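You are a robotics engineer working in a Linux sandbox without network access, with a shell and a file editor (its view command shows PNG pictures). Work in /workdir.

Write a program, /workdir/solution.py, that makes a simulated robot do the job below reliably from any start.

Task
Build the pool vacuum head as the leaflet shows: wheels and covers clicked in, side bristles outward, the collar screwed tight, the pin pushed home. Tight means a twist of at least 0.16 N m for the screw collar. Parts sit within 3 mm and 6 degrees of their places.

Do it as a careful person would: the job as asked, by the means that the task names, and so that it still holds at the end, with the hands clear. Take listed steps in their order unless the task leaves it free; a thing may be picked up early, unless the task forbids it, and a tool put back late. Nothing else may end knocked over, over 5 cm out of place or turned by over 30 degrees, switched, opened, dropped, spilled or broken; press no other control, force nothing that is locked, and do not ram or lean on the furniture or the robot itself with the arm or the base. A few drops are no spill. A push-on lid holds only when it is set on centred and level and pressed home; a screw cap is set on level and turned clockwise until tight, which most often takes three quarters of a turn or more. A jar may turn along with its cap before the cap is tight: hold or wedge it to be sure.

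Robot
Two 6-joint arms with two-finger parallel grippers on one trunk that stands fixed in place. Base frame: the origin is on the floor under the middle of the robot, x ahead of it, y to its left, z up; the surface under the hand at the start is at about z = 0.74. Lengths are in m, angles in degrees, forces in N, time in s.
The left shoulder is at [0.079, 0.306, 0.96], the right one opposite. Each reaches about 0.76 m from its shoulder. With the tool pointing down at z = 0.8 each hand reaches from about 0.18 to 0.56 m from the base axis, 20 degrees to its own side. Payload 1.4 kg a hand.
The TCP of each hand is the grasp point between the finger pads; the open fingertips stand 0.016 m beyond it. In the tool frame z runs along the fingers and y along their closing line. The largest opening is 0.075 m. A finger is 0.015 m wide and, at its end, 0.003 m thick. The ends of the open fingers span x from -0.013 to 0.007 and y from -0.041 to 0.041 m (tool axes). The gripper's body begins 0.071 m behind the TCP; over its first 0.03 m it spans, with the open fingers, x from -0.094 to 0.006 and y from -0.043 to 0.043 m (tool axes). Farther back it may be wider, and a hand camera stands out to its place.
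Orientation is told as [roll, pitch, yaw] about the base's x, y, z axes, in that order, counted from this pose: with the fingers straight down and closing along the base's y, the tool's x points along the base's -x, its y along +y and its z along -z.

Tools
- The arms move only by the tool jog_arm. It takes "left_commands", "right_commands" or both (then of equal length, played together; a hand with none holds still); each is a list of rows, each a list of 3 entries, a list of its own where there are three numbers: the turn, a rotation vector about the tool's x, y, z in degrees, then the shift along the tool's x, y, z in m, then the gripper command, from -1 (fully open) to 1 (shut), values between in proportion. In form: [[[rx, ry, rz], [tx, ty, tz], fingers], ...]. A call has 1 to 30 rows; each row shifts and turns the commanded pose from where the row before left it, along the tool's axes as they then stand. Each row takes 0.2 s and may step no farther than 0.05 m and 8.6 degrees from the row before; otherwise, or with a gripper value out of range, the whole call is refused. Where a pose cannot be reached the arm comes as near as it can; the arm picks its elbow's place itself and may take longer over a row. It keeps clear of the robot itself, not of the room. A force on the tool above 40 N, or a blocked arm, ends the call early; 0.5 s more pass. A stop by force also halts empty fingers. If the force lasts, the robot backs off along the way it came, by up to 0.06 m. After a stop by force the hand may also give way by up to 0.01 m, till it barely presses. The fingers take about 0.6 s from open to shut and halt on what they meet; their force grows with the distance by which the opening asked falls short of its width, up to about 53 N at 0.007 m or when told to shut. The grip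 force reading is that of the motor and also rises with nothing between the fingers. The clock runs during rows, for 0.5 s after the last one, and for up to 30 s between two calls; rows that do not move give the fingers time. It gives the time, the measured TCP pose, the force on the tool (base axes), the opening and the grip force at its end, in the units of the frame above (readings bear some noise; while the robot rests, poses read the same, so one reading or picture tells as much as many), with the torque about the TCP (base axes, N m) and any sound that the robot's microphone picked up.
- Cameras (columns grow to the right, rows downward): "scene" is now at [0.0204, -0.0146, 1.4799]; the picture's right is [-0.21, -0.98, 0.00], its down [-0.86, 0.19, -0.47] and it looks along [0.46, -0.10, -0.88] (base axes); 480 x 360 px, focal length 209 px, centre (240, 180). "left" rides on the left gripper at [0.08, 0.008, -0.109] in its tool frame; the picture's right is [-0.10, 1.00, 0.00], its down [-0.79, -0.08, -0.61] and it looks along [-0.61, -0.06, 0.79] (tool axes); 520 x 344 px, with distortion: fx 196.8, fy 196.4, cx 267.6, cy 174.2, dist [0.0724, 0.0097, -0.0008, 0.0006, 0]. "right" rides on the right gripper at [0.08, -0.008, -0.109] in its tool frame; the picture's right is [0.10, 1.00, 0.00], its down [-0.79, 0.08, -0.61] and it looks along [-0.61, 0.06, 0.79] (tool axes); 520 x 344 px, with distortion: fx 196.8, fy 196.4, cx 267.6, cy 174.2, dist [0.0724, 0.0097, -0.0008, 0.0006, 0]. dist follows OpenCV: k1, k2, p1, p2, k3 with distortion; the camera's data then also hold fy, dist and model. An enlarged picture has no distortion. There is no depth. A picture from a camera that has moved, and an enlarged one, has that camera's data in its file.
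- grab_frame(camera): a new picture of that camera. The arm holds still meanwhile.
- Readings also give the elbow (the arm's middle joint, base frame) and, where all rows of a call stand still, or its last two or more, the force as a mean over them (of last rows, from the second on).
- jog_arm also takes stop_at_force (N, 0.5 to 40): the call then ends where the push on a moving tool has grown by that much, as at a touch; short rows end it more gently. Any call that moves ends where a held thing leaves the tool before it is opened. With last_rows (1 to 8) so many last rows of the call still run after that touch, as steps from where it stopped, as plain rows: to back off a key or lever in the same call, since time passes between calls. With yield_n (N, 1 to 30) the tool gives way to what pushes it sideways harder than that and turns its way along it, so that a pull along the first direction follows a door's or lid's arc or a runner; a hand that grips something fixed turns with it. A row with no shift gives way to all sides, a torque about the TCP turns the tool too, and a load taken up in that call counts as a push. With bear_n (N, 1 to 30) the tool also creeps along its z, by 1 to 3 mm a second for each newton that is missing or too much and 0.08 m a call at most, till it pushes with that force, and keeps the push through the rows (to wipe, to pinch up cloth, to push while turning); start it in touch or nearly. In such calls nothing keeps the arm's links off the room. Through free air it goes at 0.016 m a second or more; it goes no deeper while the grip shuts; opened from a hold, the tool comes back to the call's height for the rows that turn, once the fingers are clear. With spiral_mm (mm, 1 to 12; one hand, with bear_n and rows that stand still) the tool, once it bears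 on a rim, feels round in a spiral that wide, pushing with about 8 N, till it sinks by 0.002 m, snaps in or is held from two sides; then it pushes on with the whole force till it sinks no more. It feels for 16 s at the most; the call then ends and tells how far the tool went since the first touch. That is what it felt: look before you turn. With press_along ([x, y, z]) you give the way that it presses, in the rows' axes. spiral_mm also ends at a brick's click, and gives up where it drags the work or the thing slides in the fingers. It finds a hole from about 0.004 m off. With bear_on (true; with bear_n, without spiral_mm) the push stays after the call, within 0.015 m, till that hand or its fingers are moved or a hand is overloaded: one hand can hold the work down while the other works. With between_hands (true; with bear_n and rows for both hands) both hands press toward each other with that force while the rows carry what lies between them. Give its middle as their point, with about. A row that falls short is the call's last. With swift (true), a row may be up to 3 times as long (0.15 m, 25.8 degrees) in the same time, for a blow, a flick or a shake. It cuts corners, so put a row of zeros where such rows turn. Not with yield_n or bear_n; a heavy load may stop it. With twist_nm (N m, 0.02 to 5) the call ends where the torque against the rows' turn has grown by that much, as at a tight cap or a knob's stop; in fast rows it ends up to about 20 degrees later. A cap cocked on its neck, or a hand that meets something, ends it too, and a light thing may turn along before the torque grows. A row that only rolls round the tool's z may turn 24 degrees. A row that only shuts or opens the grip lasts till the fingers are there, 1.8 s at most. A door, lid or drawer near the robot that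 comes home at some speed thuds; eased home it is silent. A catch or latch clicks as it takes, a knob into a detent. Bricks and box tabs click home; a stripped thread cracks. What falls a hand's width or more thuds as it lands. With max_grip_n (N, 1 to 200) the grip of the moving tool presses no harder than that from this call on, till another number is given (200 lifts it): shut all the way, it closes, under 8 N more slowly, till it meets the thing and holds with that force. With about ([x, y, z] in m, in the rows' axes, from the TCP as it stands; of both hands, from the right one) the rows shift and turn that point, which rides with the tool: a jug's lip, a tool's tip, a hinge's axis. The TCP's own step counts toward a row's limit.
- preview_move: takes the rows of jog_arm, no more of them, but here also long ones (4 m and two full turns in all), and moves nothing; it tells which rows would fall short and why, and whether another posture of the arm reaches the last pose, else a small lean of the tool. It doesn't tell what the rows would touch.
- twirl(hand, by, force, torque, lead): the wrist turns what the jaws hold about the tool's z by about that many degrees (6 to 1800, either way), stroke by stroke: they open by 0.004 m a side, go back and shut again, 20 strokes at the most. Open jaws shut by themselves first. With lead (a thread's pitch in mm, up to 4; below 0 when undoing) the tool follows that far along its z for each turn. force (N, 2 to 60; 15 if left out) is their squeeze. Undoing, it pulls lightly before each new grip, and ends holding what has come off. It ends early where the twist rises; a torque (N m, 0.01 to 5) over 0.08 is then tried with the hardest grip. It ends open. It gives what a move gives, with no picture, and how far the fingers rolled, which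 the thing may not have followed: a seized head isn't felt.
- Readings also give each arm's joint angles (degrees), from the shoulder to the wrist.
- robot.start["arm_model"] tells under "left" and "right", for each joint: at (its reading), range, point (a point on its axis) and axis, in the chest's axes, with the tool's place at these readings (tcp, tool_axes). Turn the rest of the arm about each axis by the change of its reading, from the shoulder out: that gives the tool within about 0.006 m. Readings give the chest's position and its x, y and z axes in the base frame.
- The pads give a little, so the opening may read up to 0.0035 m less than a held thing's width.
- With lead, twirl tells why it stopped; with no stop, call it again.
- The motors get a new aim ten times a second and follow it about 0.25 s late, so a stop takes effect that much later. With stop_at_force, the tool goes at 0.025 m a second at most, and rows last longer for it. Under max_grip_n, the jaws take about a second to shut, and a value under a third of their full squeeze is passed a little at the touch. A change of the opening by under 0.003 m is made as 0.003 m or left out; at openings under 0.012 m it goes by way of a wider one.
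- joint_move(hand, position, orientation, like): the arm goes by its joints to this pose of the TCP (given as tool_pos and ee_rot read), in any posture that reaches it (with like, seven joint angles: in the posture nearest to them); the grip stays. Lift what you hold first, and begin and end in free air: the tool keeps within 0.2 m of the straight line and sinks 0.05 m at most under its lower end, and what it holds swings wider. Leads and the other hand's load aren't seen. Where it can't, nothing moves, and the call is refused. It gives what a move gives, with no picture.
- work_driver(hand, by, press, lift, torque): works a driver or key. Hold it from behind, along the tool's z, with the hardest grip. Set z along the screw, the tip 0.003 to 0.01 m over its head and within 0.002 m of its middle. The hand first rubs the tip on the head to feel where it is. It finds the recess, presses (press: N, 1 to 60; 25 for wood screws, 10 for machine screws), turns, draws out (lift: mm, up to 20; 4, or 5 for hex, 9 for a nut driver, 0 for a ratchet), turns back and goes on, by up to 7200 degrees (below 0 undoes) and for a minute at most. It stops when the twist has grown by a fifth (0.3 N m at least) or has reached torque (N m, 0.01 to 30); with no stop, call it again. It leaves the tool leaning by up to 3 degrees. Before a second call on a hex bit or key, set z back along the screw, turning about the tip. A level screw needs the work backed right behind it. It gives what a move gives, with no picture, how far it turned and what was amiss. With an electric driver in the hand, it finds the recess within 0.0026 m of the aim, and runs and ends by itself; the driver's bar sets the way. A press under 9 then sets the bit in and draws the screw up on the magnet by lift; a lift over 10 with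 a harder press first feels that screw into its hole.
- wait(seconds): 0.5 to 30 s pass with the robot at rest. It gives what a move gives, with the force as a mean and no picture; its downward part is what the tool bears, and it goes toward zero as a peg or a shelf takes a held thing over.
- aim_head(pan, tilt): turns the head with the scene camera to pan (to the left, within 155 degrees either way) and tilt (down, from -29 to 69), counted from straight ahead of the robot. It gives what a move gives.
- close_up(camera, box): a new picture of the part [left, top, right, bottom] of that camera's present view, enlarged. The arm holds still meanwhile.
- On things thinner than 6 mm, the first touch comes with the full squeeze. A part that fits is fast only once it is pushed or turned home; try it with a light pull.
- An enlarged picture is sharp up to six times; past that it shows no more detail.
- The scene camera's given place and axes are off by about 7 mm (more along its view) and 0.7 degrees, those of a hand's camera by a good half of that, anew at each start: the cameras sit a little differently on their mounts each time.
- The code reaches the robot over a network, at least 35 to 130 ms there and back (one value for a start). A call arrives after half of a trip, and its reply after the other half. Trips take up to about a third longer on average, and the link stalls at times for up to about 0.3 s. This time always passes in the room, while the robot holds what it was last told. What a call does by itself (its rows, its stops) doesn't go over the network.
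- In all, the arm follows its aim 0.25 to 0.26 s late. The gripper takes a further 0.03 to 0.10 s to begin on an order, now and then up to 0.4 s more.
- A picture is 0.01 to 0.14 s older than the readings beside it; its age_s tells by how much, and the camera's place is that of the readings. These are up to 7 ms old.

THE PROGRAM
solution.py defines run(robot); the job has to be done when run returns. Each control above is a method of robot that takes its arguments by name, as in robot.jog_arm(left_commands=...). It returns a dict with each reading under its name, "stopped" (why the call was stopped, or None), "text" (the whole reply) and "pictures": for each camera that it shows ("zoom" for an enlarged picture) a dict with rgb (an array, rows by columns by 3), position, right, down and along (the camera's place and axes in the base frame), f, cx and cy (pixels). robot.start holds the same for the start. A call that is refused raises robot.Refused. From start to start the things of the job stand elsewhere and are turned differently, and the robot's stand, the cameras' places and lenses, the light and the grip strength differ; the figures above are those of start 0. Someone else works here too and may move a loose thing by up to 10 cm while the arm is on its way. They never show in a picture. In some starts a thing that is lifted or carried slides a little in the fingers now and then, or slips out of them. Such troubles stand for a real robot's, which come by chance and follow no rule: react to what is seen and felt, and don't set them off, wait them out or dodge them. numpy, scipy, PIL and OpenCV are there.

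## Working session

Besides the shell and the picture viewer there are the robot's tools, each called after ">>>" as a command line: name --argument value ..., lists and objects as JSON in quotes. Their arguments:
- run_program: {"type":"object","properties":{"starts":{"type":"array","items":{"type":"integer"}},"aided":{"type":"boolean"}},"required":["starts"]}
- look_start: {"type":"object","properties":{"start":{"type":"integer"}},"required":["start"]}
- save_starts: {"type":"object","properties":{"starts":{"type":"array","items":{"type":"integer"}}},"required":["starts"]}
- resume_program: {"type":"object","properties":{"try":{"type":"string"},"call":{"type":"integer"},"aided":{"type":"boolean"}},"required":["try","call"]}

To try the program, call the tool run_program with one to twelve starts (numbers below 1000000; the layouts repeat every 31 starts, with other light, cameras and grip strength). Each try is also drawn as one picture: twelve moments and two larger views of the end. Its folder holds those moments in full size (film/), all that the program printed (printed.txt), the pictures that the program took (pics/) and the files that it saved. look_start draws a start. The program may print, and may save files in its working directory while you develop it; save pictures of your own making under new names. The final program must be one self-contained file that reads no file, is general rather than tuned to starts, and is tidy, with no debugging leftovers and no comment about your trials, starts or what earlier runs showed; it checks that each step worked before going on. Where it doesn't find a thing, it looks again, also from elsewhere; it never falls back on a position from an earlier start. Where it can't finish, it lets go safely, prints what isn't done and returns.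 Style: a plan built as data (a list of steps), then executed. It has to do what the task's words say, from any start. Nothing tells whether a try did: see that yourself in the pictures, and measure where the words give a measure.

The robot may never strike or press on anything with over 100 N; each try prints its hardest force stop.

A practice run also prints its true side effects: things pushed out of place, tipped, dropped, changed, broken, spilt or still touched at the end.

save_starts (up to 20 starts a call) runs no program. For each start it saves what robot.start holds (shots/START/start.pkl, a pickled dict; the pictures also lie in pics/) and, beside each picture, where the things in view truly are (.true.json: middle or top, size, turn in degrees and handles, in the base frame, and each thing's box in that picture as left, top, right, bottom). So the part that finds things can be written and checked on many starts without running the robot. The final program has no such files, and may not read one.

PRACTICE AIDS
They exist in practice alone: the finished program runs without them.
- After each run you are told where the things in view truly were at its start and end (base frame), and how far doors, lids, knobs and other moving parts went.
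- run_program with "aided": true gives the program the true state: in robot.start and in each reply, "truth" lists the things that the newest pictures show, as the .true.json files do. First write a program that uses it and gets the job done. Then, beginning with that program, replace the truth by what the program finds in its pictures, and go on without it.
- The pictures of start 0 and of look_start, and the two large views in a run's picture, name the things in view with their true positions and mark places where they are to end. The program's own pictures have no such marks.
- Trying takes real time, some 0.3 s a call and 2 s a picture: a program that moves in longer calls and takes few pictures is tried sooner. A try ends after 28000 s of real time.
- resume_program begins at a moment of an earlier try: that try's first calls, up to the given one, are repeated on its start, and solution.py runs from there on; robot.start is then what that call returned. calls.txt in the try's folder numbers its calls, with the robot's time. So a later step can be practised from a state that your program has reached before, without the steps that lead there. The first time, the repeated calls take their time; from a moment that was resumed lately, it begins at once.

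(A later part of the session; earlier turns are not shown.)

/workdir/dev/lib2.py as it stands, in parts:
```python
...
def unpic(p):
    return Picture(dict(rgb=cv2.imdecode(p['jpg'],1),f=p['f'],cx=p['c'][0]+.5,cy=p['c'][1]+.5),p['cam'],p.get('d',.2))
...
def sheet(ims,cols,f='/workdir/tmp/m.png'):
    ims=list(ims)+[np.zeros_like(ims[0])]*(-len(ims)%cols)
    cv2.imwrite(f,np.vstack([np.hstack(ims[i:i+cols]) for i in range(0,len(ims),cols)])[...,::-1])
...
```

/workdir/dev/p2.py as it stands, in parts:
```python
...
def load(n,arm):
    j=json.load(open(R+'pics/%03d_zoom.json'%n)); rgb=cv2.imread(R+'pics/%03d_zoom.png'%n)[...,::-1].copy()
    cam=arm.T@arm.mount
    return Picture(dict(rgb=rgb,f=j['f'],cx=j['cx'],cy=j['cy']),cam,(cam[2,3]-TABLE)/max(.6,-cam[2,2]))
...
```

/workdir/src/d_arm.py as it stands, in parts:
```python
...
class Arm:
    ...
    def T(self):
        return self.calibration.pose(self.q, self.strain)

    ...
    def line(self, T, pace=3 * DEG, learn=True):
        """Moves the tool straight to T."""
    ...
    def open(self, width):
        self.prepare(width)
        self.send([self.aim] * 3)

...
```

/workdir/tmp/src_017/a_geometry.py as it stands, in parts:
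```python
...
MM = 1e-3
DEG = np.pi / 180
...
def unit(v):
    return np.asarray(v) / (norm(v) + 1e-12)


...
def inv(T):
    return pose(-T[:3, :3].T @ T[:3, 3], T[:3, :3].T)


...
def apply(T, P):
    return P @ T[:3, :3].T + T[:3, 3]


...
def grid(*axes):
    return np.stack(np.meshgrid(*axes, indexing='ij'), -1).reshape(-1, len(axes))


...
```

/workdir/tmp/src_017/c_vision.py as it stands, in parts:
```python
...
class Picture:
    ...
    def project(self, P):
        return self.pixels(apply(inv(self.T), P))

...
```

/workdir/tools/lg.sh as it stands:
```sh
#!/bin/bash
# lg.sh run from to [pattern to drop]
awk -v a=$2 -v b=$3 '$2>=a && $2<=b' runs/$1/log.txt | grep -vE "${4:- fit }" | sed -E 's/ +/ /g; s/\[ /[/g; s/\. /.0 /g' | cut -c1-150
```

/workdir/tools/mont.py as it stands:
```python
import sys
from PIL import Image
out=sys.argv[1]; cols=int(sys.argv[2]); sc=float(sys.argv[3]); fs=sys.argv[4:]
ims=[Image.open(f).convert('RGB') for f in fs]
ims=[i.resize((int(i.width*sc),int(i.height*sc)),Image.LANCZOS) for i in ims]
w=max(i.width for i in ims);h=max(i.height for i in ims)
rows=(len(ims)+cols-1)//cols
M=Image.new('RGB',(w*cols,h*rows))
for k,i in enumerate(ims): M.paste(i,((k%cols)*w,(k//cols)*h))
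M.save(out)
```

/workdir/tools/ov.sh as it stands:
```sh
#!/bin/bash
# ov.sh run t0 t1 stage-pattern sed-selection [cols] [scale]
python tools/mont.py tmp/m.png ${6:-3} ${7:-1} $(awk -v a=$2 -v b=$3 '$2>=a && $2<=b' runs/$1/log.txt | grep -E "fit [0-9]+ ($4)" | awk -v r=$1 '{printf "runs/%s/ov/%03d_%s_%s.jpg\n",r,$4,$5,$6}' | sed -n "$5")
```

```bash
cd /workdir && grep -nE "RESULT|TROUBLE|take|place|STEP|grip" runs/020_start70/log.txt | sed -E 's/ +/ /g' | cut -c1-170 | tail -32; tools/lg.sh 020_start70 1395 1450 'trim|fit ' | head -40
```

```text
114: 237 418 grip 29.6 29.6 45.2
117: 239 420 place True [444.4 79.8 782.1] q [ 32.5 57.3 64.7 59.8 88.4 -54.7]
131: 257 442 STEP 19 fit the fork real 695 cpu 46
134: 268 467 take fork right 1.6 at [ 556.6 -189.5 801.3] w 0.028 q [ 11.1 57.1 51.3 58.8 78.3 -39.8]
138: 277 481 grip 27.0 28.0 45.8
141: 279 484 place True [459.6 2. 859.4] q [35.8 50.8 58.9 53.1 87.5 -9.6]
178: 364 595 RESULT fork Seating [44, 15, 15] -0.3 [-0. -0.] deck [-0. -1. -0.3]
245: 454 706 RESULT fork ForkSeating [44, 15, 15, 15, 15, 15, 15] 13.4 [-3.4 -0.1] deck [-0.8 0.7 0.2]
272: 515 786 RESULT fork Seating [44, 15] -0.2 [-0.3 -0.5] deck [-0.1 0.6 0.1]
299: 556 840 RESULT fork ForkSeating [44, 15] -0.3 [-0. 0.1] deck [ 0. -0.5 -0.1]
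346: 641 946 RESULT fork Seating [44, 44, 15, 15] -0.5 [-0.5 -0.1] deck [0. 0.3 0.1]
383: 703 1026 RESULT fork ForkSeating [44, 44, 15] -0.1 [-0.2 -0.1] deck [ 0.3 -0.1 -0.1]
420: 755 1088 STEP 20 fit the pin real 2004 cpu 93
422: 761 1101 take pin right 5.2 at [ 474.4 -227.9 746.4] w 0.0156 q [ 16.7 40.9 105.3 17.5 118.7 53. ]
426: 778 1125 grip 15.2 15.6 46.5
429: 780 1127 place True [462.1 -38.9 801.9] q [ 26.4 48.5 78.4 39.8 61.4 -59.8]
450: 809 1168 RESULT pin 1 [21.2 12.8] deck [-1.1 0.9 0.1]
472: 829 1192 RESULT pin 1 [21.7 13.4] deck [-0.8 1.2 -0.1]
502: 867 1241 RESULT pin 1 [19.4 15.5] deck [-0.4 0.5 -0.1]
547: 926 1314 RESULT pin 3 [18.5 13.4] deck [-0.3 0.7 -0.1]
567: 951 1346 RESULT pin 1 [23.3 10.1] deck [ 0.4 0.2 -0.1]
619:1016 1423 RESULT pin 3 [] deck [ 0.5 -0.6 -0.2]
704:1118 1540 TROUBLE Trouble('the pin does not go in')
705:1119 1543 place True [461.9 -34.7 799.4] q [ 25.9 45.4 86.9 28.3 58.7 -55.7]
725:1147 1578 RESULT pin 1 [20. 11.9] deck [-0.1 -0.8 -0. ]
746:1175 1614 RESULT pin 1 [19.9 11. ] deck [ 1.1 -1.4 -0.1]
767:1200 1646 RESULT pin 1 [19.8 11.4] deck [ 0.3 -0.5 -0.1]
788:1219 1670 RESULT pin 1 [17.7 10.1] deck [-0.3 -0.2 0.1]
809:1241 1697 RESULT pin 1 [18.6 11.6] deck [ 0.4 -1. -0.1]
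836:1271 1735 RESULT pin 1 [25.1 24.9] deck [-0.1 2.9 0.3]
859:1296 1764 STEP 21 push the pin home real 3364 cpu 154
865:1311 1797 STEP 22 take the hands clear real 3402 cpu 155
 997 1402 standing 29.0 [-1.5 -0.2] [0.3 -0.1 1.1]
 999 1404 standing 29.0 [0.8 -3.9] [-1.6 0.6 -1.1]
 999 1404 GATE 29 aim [0.0 0.] BLOCKED
1002 1406 standing 36.5 [5.7 -2.5] [0.1 0.5 -0.5]
1008 1414 standing 37.6 [6.0 0.3] [-0.3 0.3 -1.1]
1011 1418 standing 29.4 [-0.1 0.9] [0.4 0.7 0.5]
1013 1420 standing 29.1 [0.5 -3.4] [-2.0 0.7 -1.1]
1013 1420 GATE 29 aim [0.0 0.] BLOCKED
1016 1423 standing 35.6 [5.1 -3.0 ] [-0.3 0.1 -0.6]
1016 1423 RESULT pin 3 [] deck [0.5 -0.6 -0.2]
1019 1427 standing 42.0 [7.0 -4.8] [-0.6 -0.3 -1.2]
1024 1433 standing 36.1 [3.5 112.2] [0.3 -0.2 -0.5]
1027 1437 standing 36.5 [5.6 0.4] [0.2 -0.4 -0.8]
1031 1442 standing 37.9 [5.1 0.7] [0.0 -0.3 -0.9]
1036 1448 standing 29.1 [-0.7 0.4] [-0.2 -0.2 0.1]
```

```bash
cd /workdir && tools/lg.sh 020_start70 1346 1545 'trim|fit [0-9]+ (glimpse)' | grep -vE "held [0-9]" | awk '/fit/{printf "%s %s | ", $4, $7; next} {print}' | cut -c1-140 | head -70; tools/ov.sh 020_start70 1378 1450 held '1,9p' 3 1
```

```text
372 0.6 |  951 1346 standing 10.1 [-1.7 -0.9] [-0.5 0.1 0.2]
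 951 1346 light 6 9.7
 951 1346 RESULT pin 1 [23.3 10.1] deck [0.4 0.2 -0.1]
374 0.53 |  954 1350 standing 40.5 [-4.0 -3.7] [-0.7 0.4 1.0 ]
 954 1350 TRIAL pin 5
376 0.52 |  959 1356 standing 37.1 [3.5 111.4] [0.1 0.0 0.1]
378 0.49 |  962 1361 standing 36.9 [5.4 1.7] [0.1 -0.2 -0.6]
380 0.51 |  967 1367 standing 37.6 [6.4 0.2] [0.0 -0.4 -0.7]
382 0.53 |  970 1371 standing 30.0 [0.9 -0.2] [-0.1 -0.5 0.3]
384 0.54 |  972 1373 standing 30.0 [2.2 -3.3] [-1.1 0.3 -1.7]
 972 1373 GATE 29 aim [0.0 0.] BLOCKED
386 0.49 |  975 1376 standing 35.6 [2.7 -1.0 ] [1.0 0.3 -0.6]
388 0.52 |  979 1380 standing 36.1 [3.3 -0.8] [0.7 0.3 -0.2]
390 0.56 |  983 1386 standing 29.4 [0.6 -0.6] [0.4 0.6 -0.6]
392 0.55 |  985 1388 standing 29.5 [2.8 -5.6] [-1.5 0.1 -1.1]
 985 1388 GATE 29 aim [0.0 0.] BLOCKED
394 0.53 |  988 1390 standing 36.1 [1.4 -4.9] [-0.1 0.6 -1.0 ]
396 0.54 |  991 1394 standing 35.5 [4.6 0.7] [-0.0 -0.4 -0.9]
398 0.53 |  997 1402 standing 29.0 [-1.5 -0.2] [0.3 -0.1 1.1]
400 0.55 |  999 1404 standing 29.0 [0.8 -3.9] [-1.6 0.6 -1.1]
 999 1404 GATE 29 aim [0.0 0.] BLOCKED
402 0.5 | 1002 1406 standing 36.5 [5.7 -2.5] [0.1 0.5 -0.5]
404 0.51 | 1008 1414 standing 37.6 [6.0 0.3] [-0.3 0.3 -1.1]
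406 0.54 | 1011 1418 standing 29.4 [-0.1 0.9] [0.4 0.7 0.5]
408 0.53 | 1013 1420 standing 29.1 [0.5 -3.4] [-2.0 0.7 -1.1]
1013 1420 GATE 29 aim [0.0 0.] BLOCKED
410 0.52 | 1016 1423 standing 35.6 [5.1 -3.0 ] [-0.3 0.1 -0.6]
1016 1423 RESULT pin 3 [] deck [0.5 -0.6 -0.2]
412 0.53 | 1019 1427 standing 42.0 [7.0 -4.8] [-0.6 -0.3 -1.2]
414 0.5 | 1024 1433 standing 36.1 [3.5 112.2] [0.3 -0.2 -0.5]
416 0.53 | 1027 1437 standing 36.5 [5.6 0.4] [0.2 -0.4 -0.8]
418 0.53 | 1031 1442 standing 37.9 [5.1 0.7] [0.0 -0.3 -0.9]
420 0.53 | 1036 1448 standing 29.1 [-0.7 0.4] [-0.2 -0.2 0.1]
422 0.51 | 1038 1451 standing 28.9 [0.1 -3.6] [-0.3 0.8 -0.8]
1038 1451 GATE 29 aim [-0.6 0.6] BLOCKED
424 0.51 | 1041 1453 standing 36.5 [5.4 -4.0 ] [-0.7 0.1 -0.8]
426 0.53 | 1045 1458 standing 37.5 [5.6 -0.4] [-0.6 -0.0 -1.1]
428 0.46 | 1048 1462 standing 29.6 [0.6 1.0 ] [0.5 -0.4 0.5]
430 0.52 | 1050 1464 standing 29.2 [3.5 -5.4] [-2.9 0.1 -1.4]
1050 1464 GATE 29 aim [1.0 -0.4] BLOCKED
432 0.53 | 1053 1466 standing 35.4 [3.4 -2.3] [0.2 0.2 -0.9]
434 0.52 | 1058 1473 standing 36.5 [3.7 -0.5] [-0.1 -0.0 -1.1]
436 0.54 | 1060 1475 standing 28.9 [-1.7 -0.6] [-0.0 0.1 0.1]
438 0.53 | 1062 1477 standing 28.8 [-0.9 -3.6] [-1.2 0.7 -1.2]
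1062 1477 GATE 29 aim [-1.4 -0.6] BLOCKED
440 0.55 | 1065 1480 standing 35.2 [5.2 -0.9] [-0.1 0.1 -1.0 ]
442 0.52 | 1069 1484 standing 36.1 [5.2 1.3] [-0.0 0.2 -1.1]
444 0.49 | 1071 1487 standing 29.2 [0.5 1.1] [-0.2 0.1 -0.3]
446 0.52 | 1073 1489 standing 29.2 [0.6 -3.0 ] [-0.5 0.6 -1.1]
1073 1489 GATE 29 aim [1.0 1.4] BLOCKED
448 0.54 | 1076 1491 standing 33.6 [5.9 0.2] [-0.2 -0.2 -1.2]
450 0.52 | 1088 1507 standing 35.7 [2.9 2.1] [-0.6 0.6 -1.3]
452 0.51 | 1090 1510 standing 29.2 [-1.5 2.1] [-0.8 0.4 -0.5]
454 0.53 | 1092 1512 standing 29.5 [-0.4 -2.4] [0.1 1.1 -1.3]
1092 1512 GATE 29 aim [-1.4 1.8] BLOCKED
456 0.52 | 1095 1514 standing 38.0 [6.6 -2.9] [-1.1 -0.3 -1.1]
458 0.55 | 1102 1523 standing 34.2 [6.0 0.5] [-1.0 -0.6 -0.9]
460 0.51 | 1104 1525 standing 29.0 [2.0 0.4] [-0.9 -0.6 0.2]
462 0.53 | 1106 1527 standing 28.9 [0.9 -2.5] [-1.1 0.8 -0.7]
1106 1527 GATE 29 aim [2.4 0.2] BLOCKED
464 0.56 | 1109 1529 standing 37.2 [4.3 -3.5] [-0.1 0.4 -0.9]
466 0.54 | 1113 1534 standing 34.2 [2.1 0.4] [0.0 0.6 -1.0 ]
468 0.54 | 1116 1537 standing 29.1 [-2.1 0.2] [-0.0 0.5 -0.7]
470 0.59 | 1118 1540 standing 21.1 [-1.8 -2.2] [-0.5 0.5 -0.3]
1118 1540 GATE 29 aim [-2.6 -0.2] passed
1118 1540 TROUBLE Trouble('the pin does not go in')
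1119 1543 place True [461.9 -34.7 799.4] q [25.9 45.4 86.9 28.3 58.7 -55.7]
1119 1543 TRIAL pin 0
```

View /workdir/tmp/m.png

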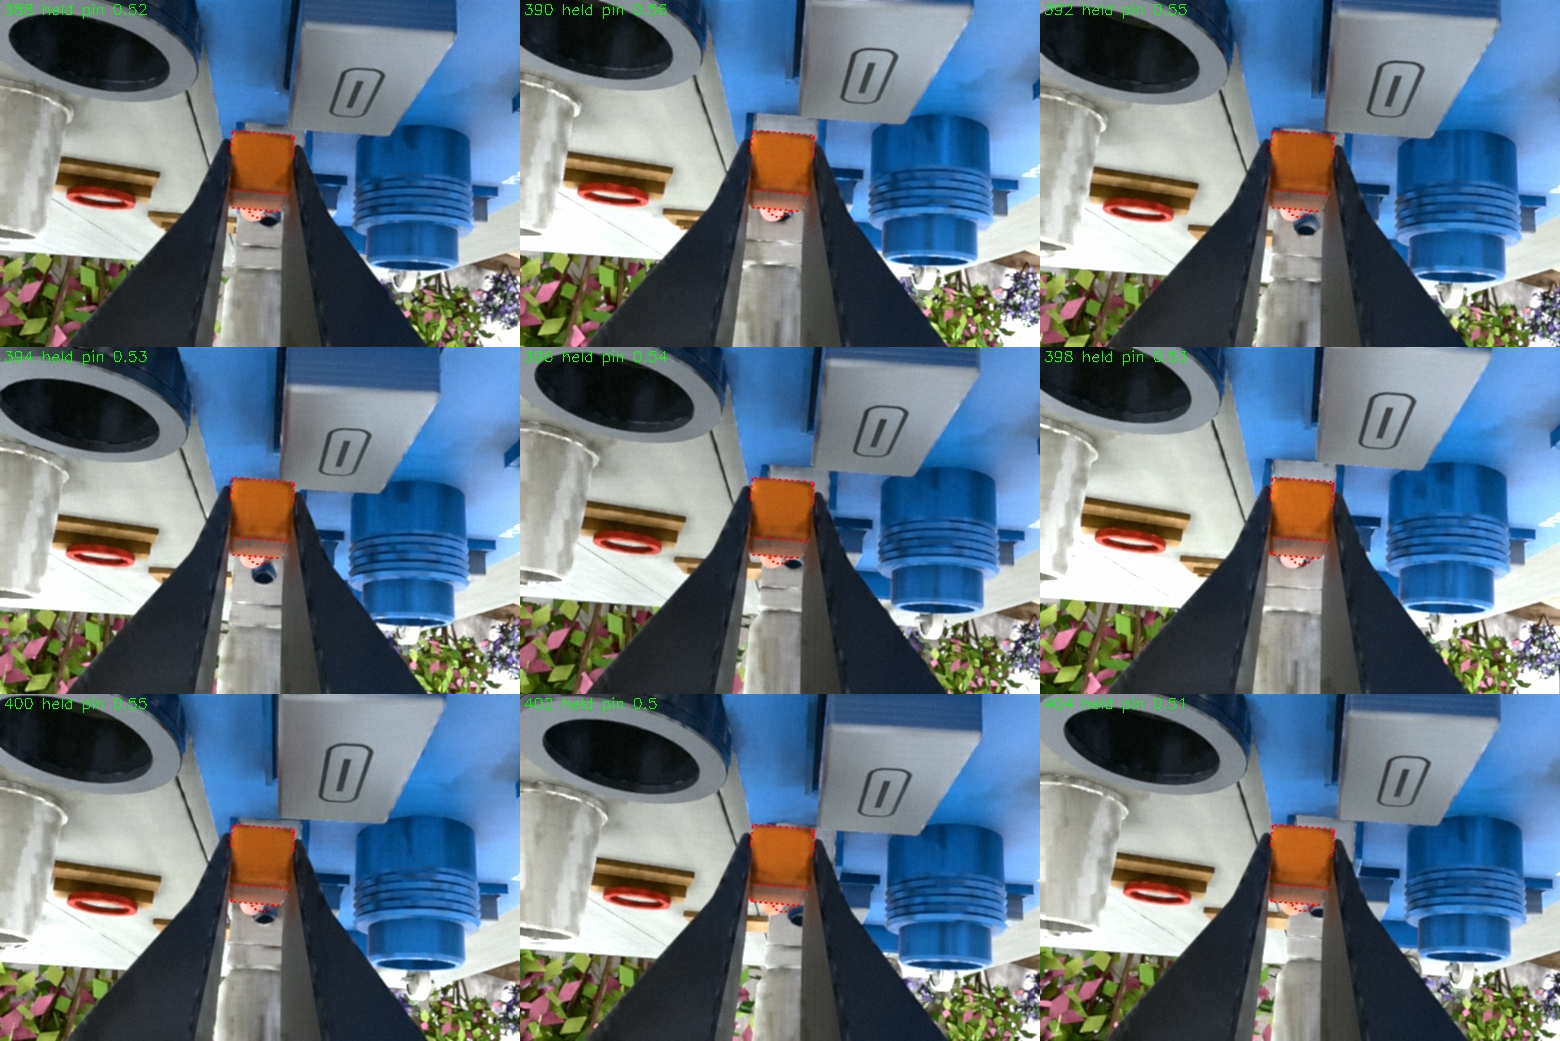

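```bash
cd /workdir && cat dev/lib2.py | head -40; cat > dev/q3.py <<'E'
import sys; from lib2 import *
for run in sys.argv[2:]:
    D=pickle.load(open('../runs/%s/data.pkl'%run,'rb'))
    out=[]
    for f in D['fits']:
        if f['stage']=='held' and f['name']==sys.argv[1]:
            P=inv(f['tool'])@f['T']
            ax=P[:3,:3].T@np.array([0,1,0.])   # closing line in the part's frame
            i=abs(ax).argmax(); o=np.delete(ax,i)*np.sign(ax[i])/DEG
            out.append('%.1f,%.1f,%.1f'%(o[0],o[1],P[1,3]*1e3))
    print(run,' '.join(out[::max(1,len(out)//22)]))
E
cd dev; python q3.py pin 020_start{63,66,69,70,71,78}; python q3.py weight 020_start{63,66,69,70,71,78};  python q3.py cover 017_start{38,40,42}; python q3.py brush 017_start{38,40,42}
```

```text
import os,pickle,glob,sys,time
_d=os.path.dirname(os.path.abspath(__file__))
for _f in sorted(glob.glob(os.path.join(_d,'../src/*.py'))): exec(compile(open(_f).read(),_f,'exec'))
exec(open(os.path.join(_d,'draw.py')).read())
def dev_reply(*a): pass
dev_kick=dev_move=dev_fit=dev_deck=note=dev_reply
np.set_printoptions(precision=2,suppress=True,linewidth=200)
def mosaic0(D):
    t=D['tiles']; w=D['wide']; out=[]
    for k,z in enumerate(t):
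        x,y=k%4*120,100+k//4*90; a=w['rgb'][y:y+90,x:x+120].astype(np.float32); b=cv2.resize(z['rgb'],(120,90),interpolation=cv2.INTER_AREA).astype(np.float32)
        out.append(np.clip(z['rgb']*np.median((a+5)/(b+5),(0,1)),0,255).astype(np.uint8))
    return dict(t[0],rgb=np.vstack([np.hstack(out[:4]),np.hstack(out[4:])]))
KINDS={k.name:k for k in PARTS+[TRAY,STAND]}
def unpic(p):
    return Picture(dict(rgb=cv2.imdecode(p['jpg'],1),f=p['f'],cx=p['c'][0]+.5,cy=p['c'][1]+.5),p['cam'],p.get('d',.2))
def undeck(d):
    B=Bench(None); B.deck=d['deck'].copy(); B.fitted=[Thing(KINDS[n],T) for n,T in d['fitted']]
    return B,[unpic(p) for p in d['pics']],[(hand_shape(d['w']),d['tool'])]+[(KINDS[n].shape,T) for n,T in d['held']]
def over(pic,shape,T,others,txt='',col=(255,0,0),im=None):
    im=pic.rgb.copy() if im is None else im
    for p in visible(shape,T,pic,others,5)[1]: cv2.circle(im,tuple(np.round(p*16).astype(int)),8,col,-1,cv2.LINE_AA,4)
    cv2.putText(im,txt,(3,14),0,.5,(0,255,0),1); return im
def sheet(ims,cols,f='/workdir/tmp/m.png'):
    ims=list(ims)+[np.zeros_like(ims[0])]*(-len(ims)%cols)
    cv2.imwrite(f,np.vstack([np.hstack(ims[i:i+cols]) for i in range(0,len(ims),cols)])[...,::-1])
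U=np.repeat([MM,DEG],3)
020_start63 0.4,0.4,0.1 -0.8,0.0,-0.1 -1.4,0.3,0.2 -1.4,0.7,0.3 -1.0,0.7,0.2 -0.8,0.4,0.1 -1.4,0.4,0.4 -1.6,0.3,0.3 -0.9,0.2,-0.0 -0.7,0.3,0.2 -1.1,0.1,0.3 -1.5,0.5,0.3 -0.7,0.2,0.0 -1.2,0.4,0.3 -1.6,0.5,0.3 -1.9,0.5,0.3 -0.7,0.6,0.2 -1.2,0.4,0.3 -1.1,0.3,0.2 -1.6,0.1,0.2 -0.9,0.2,0.2 -1.4,0.4,0.3 -1.8,0.1,0.3 -1.3,0.3,0.2 -1.6,0.7,0.3
020_start66 -0.0,-0.2,-0.1 -0.1,-0.5,-0.1 0.2,-0.2,-0.1 0.2,-0.1,-0.1 0.1,-0.1,-0.1 -0.1,-0.0,-0.2 0.3,0.0,-0.2 0.3,0.2,-0.1 -0.2,0.0,-0.2 -0.1,0.2,-0.1 -0.3,-0.0,-0.1 0.1,0.2,-0.1 -0.4,-0.2,-0.2 -0.3,0.1,-0.1 -0.3,-0.1,-0.1 0.1,-0.2,-0.1 -0.3,0.1,-0.2 -0.1,0.1,-0.1 0.2,-0.1,-0.1 0.3,-0.1,-0.2 -0.0,-0.1,-0.1 -0.2,-0.1,-0.1 -0.0,-0.1,-0.1 -0.4,0.2,-0.2 -0.2,0.1,-0.0
020_start69 -0.6,-0.1,-0.1 -0.4,0.2,-0.1 -0.5,0.2,0.0 -0.5,0.3,-0.1 0.6,0.1,-0.0 1.1,-0.8,-0.0 0.1,-1.0,0.0 -0.4,-0.8,-0.1 0.6,-1.3,0.1 -0.0,-1.6,0.1 -0.0,-1.2,0.1 -0.3,-1.2,0.2 0.3,-1.4,0.1 0.1,-1.5,0.1 -0.3,-1.2,-0.1 0.0,-1.1,0.1 0.2,-0.8,0.0 -0.3,-0.6,-0.2 -0.0,-0.4,-0.0 0.1,-0.3,-0.1 -0.1,-0.2,-0.1 -0.3,-0.4,-0.2 0.0,0.0,-0.1 -0.1,0.0,-0.1 -0.3,0.1,-0.1 -0.1,0.2,-0.1 0.0,0.2,-0.1
020_start70 -0.0,-0.7,0.1 0.4,-0.1,0.0 -0.1,0.3,-0.0 -0.0,0.3,0.0 -1.3,0.7,0.3 -2.1,0.8,0.2 -0.2,0.3,-0.1 -1.9,0.7,0.2 -3.1,1.1,0.3 -3.0,0.7,0.2 -4.2,1.0,0.5 -4.7,1.5,0.5 -5.0,1.5,0.6 -4.9,1.4,0.5 -4.3,1.3,0.3 -4.7,1.2,0.5 -3.2,1.3,0.2 -2.2,1.1,0.1 -2.1,1.0,-0.0 -2.0,0.9,0.1 -2.5,0.5,0.4 -1.6,0.9,0.1 -2.1,1.0,0.2 -2.5,0.8,0.1
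020_start71 0.3,0.8,-0.0 0.2,0.7,0.1 0.0,0.9,0.0 -0.3,0.9,-0.0 -0.2,1.0,0.1 -0.3,1.0,-0.1 -0.4,1.2,-0.0 -0.4,1.4,-0.1 -0.3,1.4,-0.1 -0.1,1.1,-0.0 -0.6,1.2,-0.0 -0.6,1.4,0.0 -0.2,1.2,-0.1 -0.4,1.2,-0.0 -0.3,1.3,-0.1 -0.2,1.4,-0.1 -0.3,1.3,-0.1 -0.4,0.8,0.1 -0.5,1.1,0.1 -0.2,0.7,-0.1 -0.1,0.8,0.1 -0.3,0.6,0.1 -0.1,0.7,-0.0 -0.1,0.5,0.1 -0.3,0.4,0.1 0.0,0.8,0.0
020_start78 -0.4,-0.8,0.3 -0.2,-0.7,0.1 -0.7,-0.7,0.3 -0.2,-0.3,0.2 -0.9,-0.1,0.3 -0.5,0.1,0.2 -0.4,0.1,0.2 -0.7,0.6,0.1 -0.7,0.1,0.2 -0.4,0.2,0.2 -0.6,0.3,0.1 -1.0,0.6,0.2 -0.6,-0.3,0.3 -0.3,-0.3,0.3 -0.3,-0.0,0.2 -0.4,-0.1,0.3 -0.6,-0.0,0.2 -0.3,-0.1,0.2 -0.8,-0.3,0.4 -0.6,-0.1,0.2 -0.3,-0.3,0.2 -0.3,0.0,0.2 -0.5,-0.1,0.3 -0.5,-0.1,0.3 -0.5,0.1,0.3 -0.8,0.1,0.3 -0.4,0.0,0.3
020_start63 -0.3,0.1,0.1 0.1,0.2,0.1 -0.0,0.1,0.1 0.0,0.2,0.1 -0.2,0.4,0.0 -0.1,0.0,-0.1 -0.5,0.2,-0.0 -0.5,0.0,0.0 -0.6,0.5,0.1 -0.5,0.1,0.0 -0.5,0.2,0.1 -0.4,0.1,0.0 0.1,-0.6,-0.0 0.2,-0.7,-0.0 0.2,-0.6,0.0 0.3,-0.7,-0.0 -0.2,-0.2,-0.2 -0.1,0.5,-0.1 -0.0,-0.4,-0.2 0.1,-0.9,-0.2 0.2,-1.1,-0.2 0.3,-1.4,-0.3
020_start66 -0.4,-0.9,-0.0 -0.6,-0.9,-0.1 -0.7,-0.6,-0.0 -0.8,-0.3,0.0 -1.0,0.4,0.2 -1.2,0.7,0.2 -1.3,1.0,0.3 -1.5,1.4,0.3 -1.3,1.4,0.4 -1.3,1.4,0.3 -1.3,1.2,0.3 -1.2,1.0,0.3 -1.3,0.9,0.3 -1.3,0.9,0.3 -1.2,0.9,0.3 -1.2,0.9,0.3 -1.2,1.2,0.4 -1.2,1.4,0.4 -1.4,1.6,0.4 -0.3,0.4,0.1 -0.4,0.2,0.0 -0.3,0.6,0.1 -0.3,0.4,0.0 -0.5,0.6,0.1 0.3,0.0,0.0 0.3,0.1,0.0 0.2,0.1,0.1 0.3,0.2,0.0 0.0,0.4,0.1 0.1,0.2,0.1 0.0,0.3,0.1 0.1,0.5,0.2 0.1,0.5,0.1 -0.1,-0.8,-0.0 -0.3,-0.5,0.1 -0.1,-0.9,-0.1 -0.3,-0.6,0.0
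020_start69 0.0,-0.1,-0.0 0.3,-0.0,0.0 0.3,-0.2,-0.1 0.5,0.2,-0.0 0.3,-0.9,-0.1 0.2,-0.5,-0.1 0.1,-0.7,-0.0 0.0,-0.9,-0.1 0.1,-0.2,0.0 0.1,-0.3,0.1 0.4,-0.2,-0.0 0.4,-0.0,0.0 0.3,-0.4,-0.1 0.5,-0.5,-0.1 0.6,-0.9,-0.1 0.7,-1.2,-0.1 0.6,-1.2,-0.1 -0.1,-5.2,0.4
020_start70 0.4,-0.0,-0.0 0.6,-0.2,-0.1 0.4,-0.2,-0.0 0.7,-0.3,-0.0 0.1,0.3,0.1 0.2,0.4,0.0 0.2,0.3,0.1 0.1,0.9,0.2 -0.2,-0.7,-0.0 0.0,-0.8,-0.1 -0.0,-0.7,-0.0 0.0,-0.7,-0.1 0.3,-1.0,-0.2 0.4,-1.0,-0.3 0.7,-0.1,-0.0 0.8,-0.4,-0.0 0.7,-0.7,-0.1 1.0,-0.6,-0.1
020_start71 0.1,-0.2,0.0 0.1,-0.1,0.1 0.2,-0.2,0.0 0.4,-0.5,0.1 0.5,-0.6,0.1 0.2,-0.3,0.0 0.3,-0.3,-0.1 0.3,-0.4,-0.1 0.4,-0.4,-0.1 0.4,-0.2,-0.0 0.4,-0.3,-0.1 0.5,-0.4,-0.1 0.1,0.7,-0.6 0.1,0.2,-0.4 -0.3,0.4,-0.1 -0.5,0.9,-0.1 -0.3,0.4,-0.2 0.2,-0.0,-0.0 0.7,-0.8,-0.2 0.5,-1.0,-0.2 0.5,-1.3,-0.2 0.7,-1.2,-0.3 0.2,-0.7,-0.1 0.2,-0.6,-0.1 -0.0,0.5,-0.1 0.4,-0.2,-0.1 0.4,-0.7,-0.2 0.3,-1.0,-0.2 0.6,-1.2,-0.2 0.6,-1.3,-0.2 0.6,-1.3,-0.2 0.6,-1.2,-0.2
020_start78 0.6,-0.3,-0.1 0.6,0.0,0.0 0.6,-0.3,-0.1 0.7,-0.3,-0.1 0.7,-0.3,-0.1 0.9,-0.5,-0.1 0.7,0.7,-0.2 0.7,0.3,-0.2 0.9,0.0,-0.2 0.8,0.3,-0.1 0.3,-0.2,-0.1 0.3,-0.1,-0.1 0.4,-0.4,-0.1 0.9,-0.8,-0.3 0.3,0.2,-0.0 0.8,-0.1,-0.1 0.3,-0.2,-0.1 0.6,-0.3,-0.1 0.6,-0.4,-0.1
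017_start38 0.2,-0.4,-0.0 0.3,-0.3,-0.1 0.3,-0.4,-0.1 0.3,-0.4,-0.1 0.3,-0.3,-0.1 0.3,-0.3,-0.1 0.1,-0.6,-0.1 0.2,-0.7,-0.0 -0.2,0.4,0.0 -0.2,0.3,0.0 -0.1,0.4,0.0 -0.1,0.4,0.0 -0.2,0.5,0.1 -0.2,0.4,0.1 -0.1,-0.6,-0.0 -0.0,-0.7,-0.1 0.0,0.1,0.0 0.1,-0.1,-0.1 0.1,-0.4,-0.1 0.1,-0.4,-0.1 0.1,-0.3,-0.1 0.1,-0.3,-0.1 0.4,-0.4,-0.1 0.3,-0.4,-0.1 0.2,-0.3,-0.1 0.2,-0.3,-0.1 0.2,-0.2,-0.1 0.2,-0.3,-0.1 0.3,-0.3,-0.1 0.3,-0.3,-0.1
017_start40 0.1,-0.3,-0.0 0.2,-0.2,-0.1 0.1,-0.1,-0.1 0.1,-0.2,-0.1 0.1,-0.2,-0.1 0.1,-0.4,-0.1 0.1,-0.5,-0.1 0.0,-0.3,-0.0 -0.0,-0.2,-0.1 -0.0,-0.1,-0.0 -0.0,-0.3,-0.0 0.4,-0.1,-0.0 0.3,-0.3,-0.1 0.3,-0.5,-0.0 0.4,-0.5,-0.1 0.3,-0.5,-0.1 0.3,-0.5,-0.0 0.3,-0.4,-0.0 0.3,-0.3,-0.1 0.6,-0.5,-0.1 0.6,-0.5,-0.1 0.2,-0.7,-0.1 0.2,-0.3,-0.1 0.2,-0.1,-0.0 0.2,-0.0,-0.0 0.2,-0.1,-0.1 0.2,-0.1,-0.1
017_start42 0.2,0.1,-0.2 0.3,-0.2,-0.1 -0.3,0.3,-0.0 -0.4,0.2,0.1 -0.4,0.1,0.1 -0.5,0.0,0.1 -0.4,0.2,0.0 -0.4,0.2,0.0 0.2,-0.5,-0.2 0.3,-1.0,-0.1 -0.6,0.1,-0.0 -0.4,0.1,-0.0 -0.4,-0.0,-0.0 -0.5,0.0,0.0 -0.5,0.0,0.0 -0.5,0.0,0.0 0.5,-0.7,-0.0 0.5,-0.4,-0.1 0.5,-0.5,-0.1 0.6,-0.8,-0.2 0.5,-0.6,-0.1 0.4,-0.5,-0.1 0.4,-0.1,-0.2 0.1,0.0,-0.0 0.2,-0.0,-0.0 0.1,0.0,-0.0 0.1,-0.0,-0.0 0.2,0.1,-0.1
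017_start38 0.2,-0.6,-0.0 0.3,-0.6,0.0 0.4,-0.8,0.1 0.4,-0.6,0.0 0.1,-1.1,0.2 0.0,-1.2,0.1 0.1,-1.1,0.1 -0.2,-1.5,0.2 -0.1,-0.1,0.0 0.2,0.5,-0.1 0.5,0.9,-0.1 0.5,1.0,-0.1 0.7,1.3,-0.1 0.8,1.4,-0.2
017_start40 0.3,0.4,0.2 0.1,-0.6,0.8 -0.4,1.2,0.2 -0.2,1.2,0.2 -0.3,1.1,0.2 -0.2,1.1,0.2 -0.2,1.1,0.2 -0.2,1.1,0.2 0.3,0.3,0.0 1.2,-0.3,0.1 0.2,-0.1,-0.1 0.2,0.0,-0.0 0.2,-0.0,0.0 0.3,-0.4,-0.0 0.3,-0.4,0.0 0.2,-0.3,0.0
017_start42 -0.1,0.2,-0.0 -0.1,-0.1,0.0 0.8,0.2,-0.0 0.6,0.5,-0.1 0.3,0.5,0.0 0.4,0.4,-0.0 0.1,-0.0,0.0 0.1,-0.0,0.0 -0.0,-0.2,0.0 -0.2,-0.3,-0.1 0.1,0.1,-0.1 0.6,0.5,-0.2 0.8,0.5,0.0 0.3,0.1,-0.0 0.0,-0.1,0.1 0.7,0.5,0.1
```

```bash
cd /workdir && cat dev/mock.py dev/mockx.py; cat tools/build.py; cat dev/p3.py | head -30
```

```text
"""mock.py layouts...: runs the whole plan on an ideal robot with the vision patched out."""
from lib2 import *
import lib2, traceback
V=os.environ.get('V')
class Mock:
    class Refused(Exception): pass
    def __init__(s,st):
        s.start=pickle.load(open(f'../shots/{st%31}/start.pkl','rb')); s.r={k:v for k,v in s.start.items() if k!='pictures'}; s.r['stopped']=None; s.calls=0; s.t=0
        s.cmd={d:pose(s.r[d+'_tool_pos'],Rotation.from_euler('xyz',s.r[d+'_ee_rot'],degrees=True).as_matrix()@DOWN) for d in ('left','right')}; s.q={}; s.turned=0
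    def out(s,d):
        a=s.w.arms[d=='right']; c=a.chain.ik(s.cmd[d])-a.sag(a.q); q=s.q.get(d,c); b=a.friction.lead(np.ones(6),a.chain.levers(q))-a.friction.lead(np.zeros(6),a.chain.levers(q))
        s.q[d]=q=np.clip(q,c-abs(b),c+abs(b)); T=a.chain.fk(q)
        s.r[d+'_tool_pos']=T[:3,3]; s.r[d+'_ee_rot']=Rotation.from_matrix(T[:3,:3]@DOWN).as_euler('xyz',degrees=True)
    def jog_arm(s,left_commands=None,right_commands=None,**o):
        s.calls+=1; r={}
        for d,rows in (('left',left_commands),('right',right_commands)):
            for t,sh,f in rows or ():
                assert norm(t)<=8.6 and norm(sh)<=.05 and abs(f)<=1 and len(rows)<=30
                s.cmd[d]=s.cmd[d]@pose(sh,rot(np.array(t)*DEG)); s.out(d); s.t+=.2
                s.r[d+'_gripper_width']=(1-f)/2*WIDEST if f<1 else s.width
                if 'twist_nm' in o:
                    s.turned+=abs(t[2])
                    if s.turned>300: return dict(s.r,stopped='twist')
        s.t+=.6
        return dict(s.r)
    def joint_move(s,hand,position,orientation,like):
        s.cmd[hand]=pose(position,Rotation.from_euler('xyz',orientation,degrees=True).as_matrix()@DOWN); s.out(hand); return dict(s.r)
    def close_up(s,camera,box): return dict(pictures=dict(zoom=dict(rgb=np.full((86,130,3),128,np.uint8),f=50,cx=65,cy=43)))
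    def wait(s,seconds): return dict(s.r)
lib2.measure=lambda shape,T,*a,**k:(T,.6)
Bench.inspect=lambda *a:True
Bench.sight_deck=Bench.glimpse_deck=lambda s,*a:(s.deck,.5)
Worker.find_fingers=lambda s:True
Calibration.learn=lambda s,*a:s.views.append(a)
Friction.learn=lambda *a:None
_pick=Route.pick; _take=Worker.take; _press=Arm.press; _over=Bench.overview
def pick(s,*a):
    r=_pick(s,*a); R.width=r[2].width; return r
Route.pick=pick
def press(s,force,at,*a,**k):
    aim=s.aim; _press(s,force*.02,at,*a)
    if norm(force)>(30 if len(R.w.bench.fitted)%3==0 else 15): s.sounds+='snap'
Arm.press=press
def nudge(s,turns): s.follow(s.q+turns,moving=turns!=0)
Arm.nudge=nudge
Arm.resists=lambda s,w:True
Arm.stir=lambda *a:None
_sf=Worker.sight_fitted
Worker.sight_fitted=lambda s,p:(_sf(s,p),p.T)[1]
RELAYS=[]
_sq=Job.squeeze_pin
def sq(s): R.width=.0536; _sq(s)
Job.squeeze_pin=sq
_sd=Worker.set_down
def sd(s,*a): RELAYS.append(s.kind.name); return _sd(s,*a)
Worker.set_down=sd
_dn=Worker.draw_nearer
def dn(s,t):
    pull=best_pull(s.arms,t,Relief(s.bench.obstacles(t)))[2]; RELAYS.append('PULL-'+t.kind.name); sv=s.survey
    s.survey=lambda: s.bench.loose.append(Thing(t.kind,shifted(t.T,pull*.8))); _dn(s,t); del s.survey
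Worker.draw_nearer=dn
_pa=Worker.put_aside
def pa(s,t,c): _pa(s,t,c); RELAYS.append('ASIDE(%d,%d)'%tuple(s.bench.loose[-1].T[:2,3]*1e3))
Worker.put_aside=pa
if V: lib2.note=lambda *a: print('  ',*a) if a[0] in V.split(',') or V=='all' else None
else: lib2.note=lambda *a: print('   ',*a) if a[0]=='TROUBLE' else None
for st in map(int,sys.argv[1:]):
    D=pickle.load(open(glob.glob(f'../runs/*_start{st}/scene.pkl')[0],'rb')); m=mosaic0(D); lib2.mosaic=lambda r: Picture(m,given_pose(m),.85)
    R=Mock(st); w=R.w=Job(R); t0=time.time(); R.width=.05
    def over(s):
        if s.deck is None:
            f=f'../tmp/over{st}.pkl'
            if os.path.exists(f):
                s.deck,s.middle,L=pickle.load(open(f,'rb')); s.loose=[Thing(KINDS[n],T) for n,T in L]
            else:
                _over(s); pickle.dump((s.deck,s.middle,[(t.kind.name,t.T) for t in s.loose]),open(f,'wb'))
            print(st,'missing',[k.name for k in PARTS if s.missing(k)],end=' ')
            for k in PARTS:
                if s.missing(k): s.loose.append(Thing(k,k.lying(rz(1),*(s.middle[:2]+[.22,-.27]))))
    Bench.overview=over
    try:
        for name,*step in plan():
            if V: print(name)
            tr=w.attempt(*step)
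            if tr:
                print(st,'FAILED',name,repr(tr)); pickle.dump((w.bench.deck,w.bench.middle,[(t.kind.name,t.T) for t in w.bench.loose],[(t.kind.name,t.T) for t in w.bench.fitted]),open(f'../tmp/fail{st}.pkl','wb')); break
    except Exception: traceback.print_exc()
    print(st,'calls',R.calls,'time %.0f'%R.t,'cpu %.0f'%(time.time()-t0),'relays',*RELAYS,flush=True); RELAYS.clear()
import sys,re
x=open(sys.argv.pop(1)).read(); s=open('mock.py').read()
x=x[:x.index('def run(robot)')]
s=s.replace("for st in map(int","exec(%r,lib2.__dict__)\nfor st in map(int"%x)
exec(s)
"""build.py [main file] [state.pkl]: development build; build.py final: the clean one."""
import sys,glob,os,base64,re
os.chdir('/workdir')
src=''.join(open(f).read() for f in sorted(glob.glob('src/*.py')))
if sys.argv[1]=='final':
    src=''.join(l for l in src.splitlines(True) if not l.rstrip().endswith('# DEV'))
else:
    src+=open('dev/hooks.py').read()
    if len(sys.argv)>2: src+='STATE = pickle.loads(__import__("base64").b64decode(%r))\n'%base64.b64encode(open(sys.argv[2],'rb').read())
    src+=open(sys.argv[1]).read()
open('solution.py','w').write(src); compile(src,'solution.py','exec'); print(len(src.splitlines()),'lines')
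exec(open('lib2.py').read())
src=open('hooks.py').read(); DEV={}; exec(src[src.index('def dev_restore'):src.index('def dev_save')])
class Rb: start=None; Refused=KeyError
S=pickle.load(open('../runs/019_start81/state/20.pkl','rb')); w=dev_restore(Rb(),S)
for t in w.bench.loose: print(t.kind.name,t.T[:3,3]*1e3,np.degrees(np.arctan2(t.T[1,0],t.T[0,0])))
pin=[t for t in w.bench.loose if t.kind is PIN][0]; r=Route(w.bench,w.arms,PIN,PIN.seats[0]); rel=Relief(w.bench.obstacles(pin))
for arm in w.arms: print(arm.side,'seat',r.to_seat(arm,PIN.pinches,rel)[0][:3],'pick',hold_costs(arm,[pin.T],PIN.same,PIN.pinches,rel,r.LIFTS)[0])
print(w.bench.deck)
```

```bash
cd /workdir && sed -n 228,245p runs/020_start69/calls.txt | cut -c1-140; ls runs/020_start69/pics | sed -n 150,200p | tr '\n' ' '; python - <<'E'
import cv2,numpy as np
a=cv2.imread('runs/020_start69/film/07_511s.png'); b=cv2.imread('runs/020_start69/ov/070_seated_weight.jpg'); c=cv2.imread('runs/020_start69/ov/073_inspect_weight.jpg')
print(a.shape,b.shape)
h=700; r=lambda x:cv2.resize(x,(int(x.shape[1]*h/x.shape[0]),h),interpolation=cv2.INTER_CUBIC)
cv2.imwrite('tmp/m.png',np.hstack([r(a),r(c)]))
E
```

```text
228 381.4 s jog_arm
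229 383.4 s jog_arm
230 383.5 s close_up
231 386.2 s jog_arm
232 388.5 s jog_arm
233 389.2 s joint_move
234 390.6 s jog_arm
235 391.3 s joint_move
236 392.5 s jog_arm
237 394.2 s jog_arm
238 395.4 s jog_arm
239 397.3 s jog_arm
240 403.9 s jog_arm
241 405.1 s jog_arm
242 406.9 s jog_arm
243 407.6 s joint_move
244 414.3 s jog_arm
245 414.3 s close_up
177_zoom.png 180_zoom.json 180_zoom.png 181_zoom.json 181_zoom.png 183_zoom.json 183_zoom.png 184_zoom.json 184_zoom.png 189_zoom.json 189_zoom.png 192_zoom.json 192_zoom.png 198_zoom.json 198_zoom.png 199_zoom.json 199_zoom.png 206_zoom.json 206_zoom.png 207_zoom.json 207_zoom.png 209_zoom.json 209_zoom.png 211_zoom.json 211_zoom.png 216_zoom.json 216_zoom.png 222_zoom.json 222_zoom.png 223_zoom.json 223_zoom.png 225_zoom.json 225_zoom.png 226_zoom.json 226_zoom.png 228_zoom.json 228_zoom.png 229_zoom.json 229_zoom.png 234_zoom.json 234_zoom.png 237_zoom.json 237_zoom.png 242_zoom.json 242_zoom.png 247_zoom.json 247_zoom.png 248_zoom.json 248_zoom.png 252_zoom.json 252_zoom.png (400, 640, 3) (347, 520, 3)
```

View /workdir/tmp/m.png

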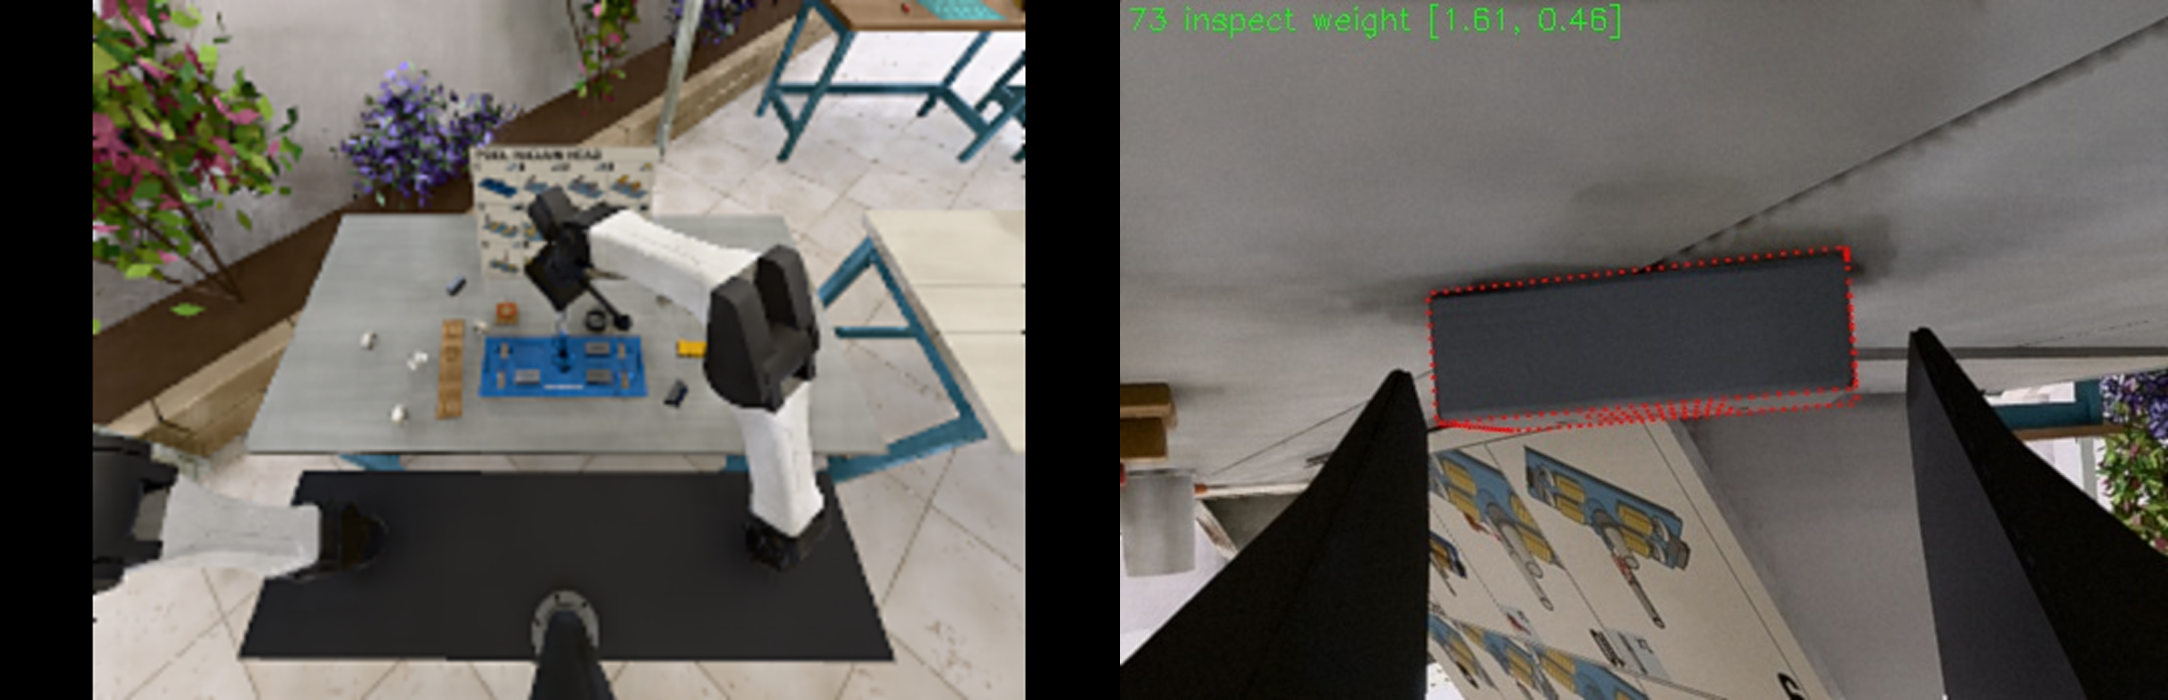

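```bash
cd /workdir/dev && cat > q4.py <<'E'
from lib2 import *
ims=[]
for run in ('020_start69','020_start70','020_start66'):
    D=pickle.load(open('../runs/%s/data.pkl'%run,'rb'))
    F=[f for f in D['fits'] if f['name']=='weight' and f['stage']=='inspect']
    F.sort(key=lambda f:-abs(unit(f['cam'][:3,3]-f['T'][:3,3])[2]))
    for f in F[:2]:
        pic=unpic(f); g=grid(np.arange(-30,30,.125),np.arange(-18,18,.125),[8.45])[:,[1,0,2]]*MM
        u=pic.project(apply(f['T'],g)).reshape(480,288,2).astype(np.float32); im=cv2.remap(pic.rgb,u,None,cv2.INTER_CUBIC)
        for k in range(-30,31,5): cv2.line(im,(0,240+8*k),(12,240+8*k),(255,0,0)); cv2.line(im,(144+8*k,0),(144+8*k,12),(255,0,0))
        ims.append(im)
sheet(ims,6)
E
python q4.py
```

```text
(no output)
```

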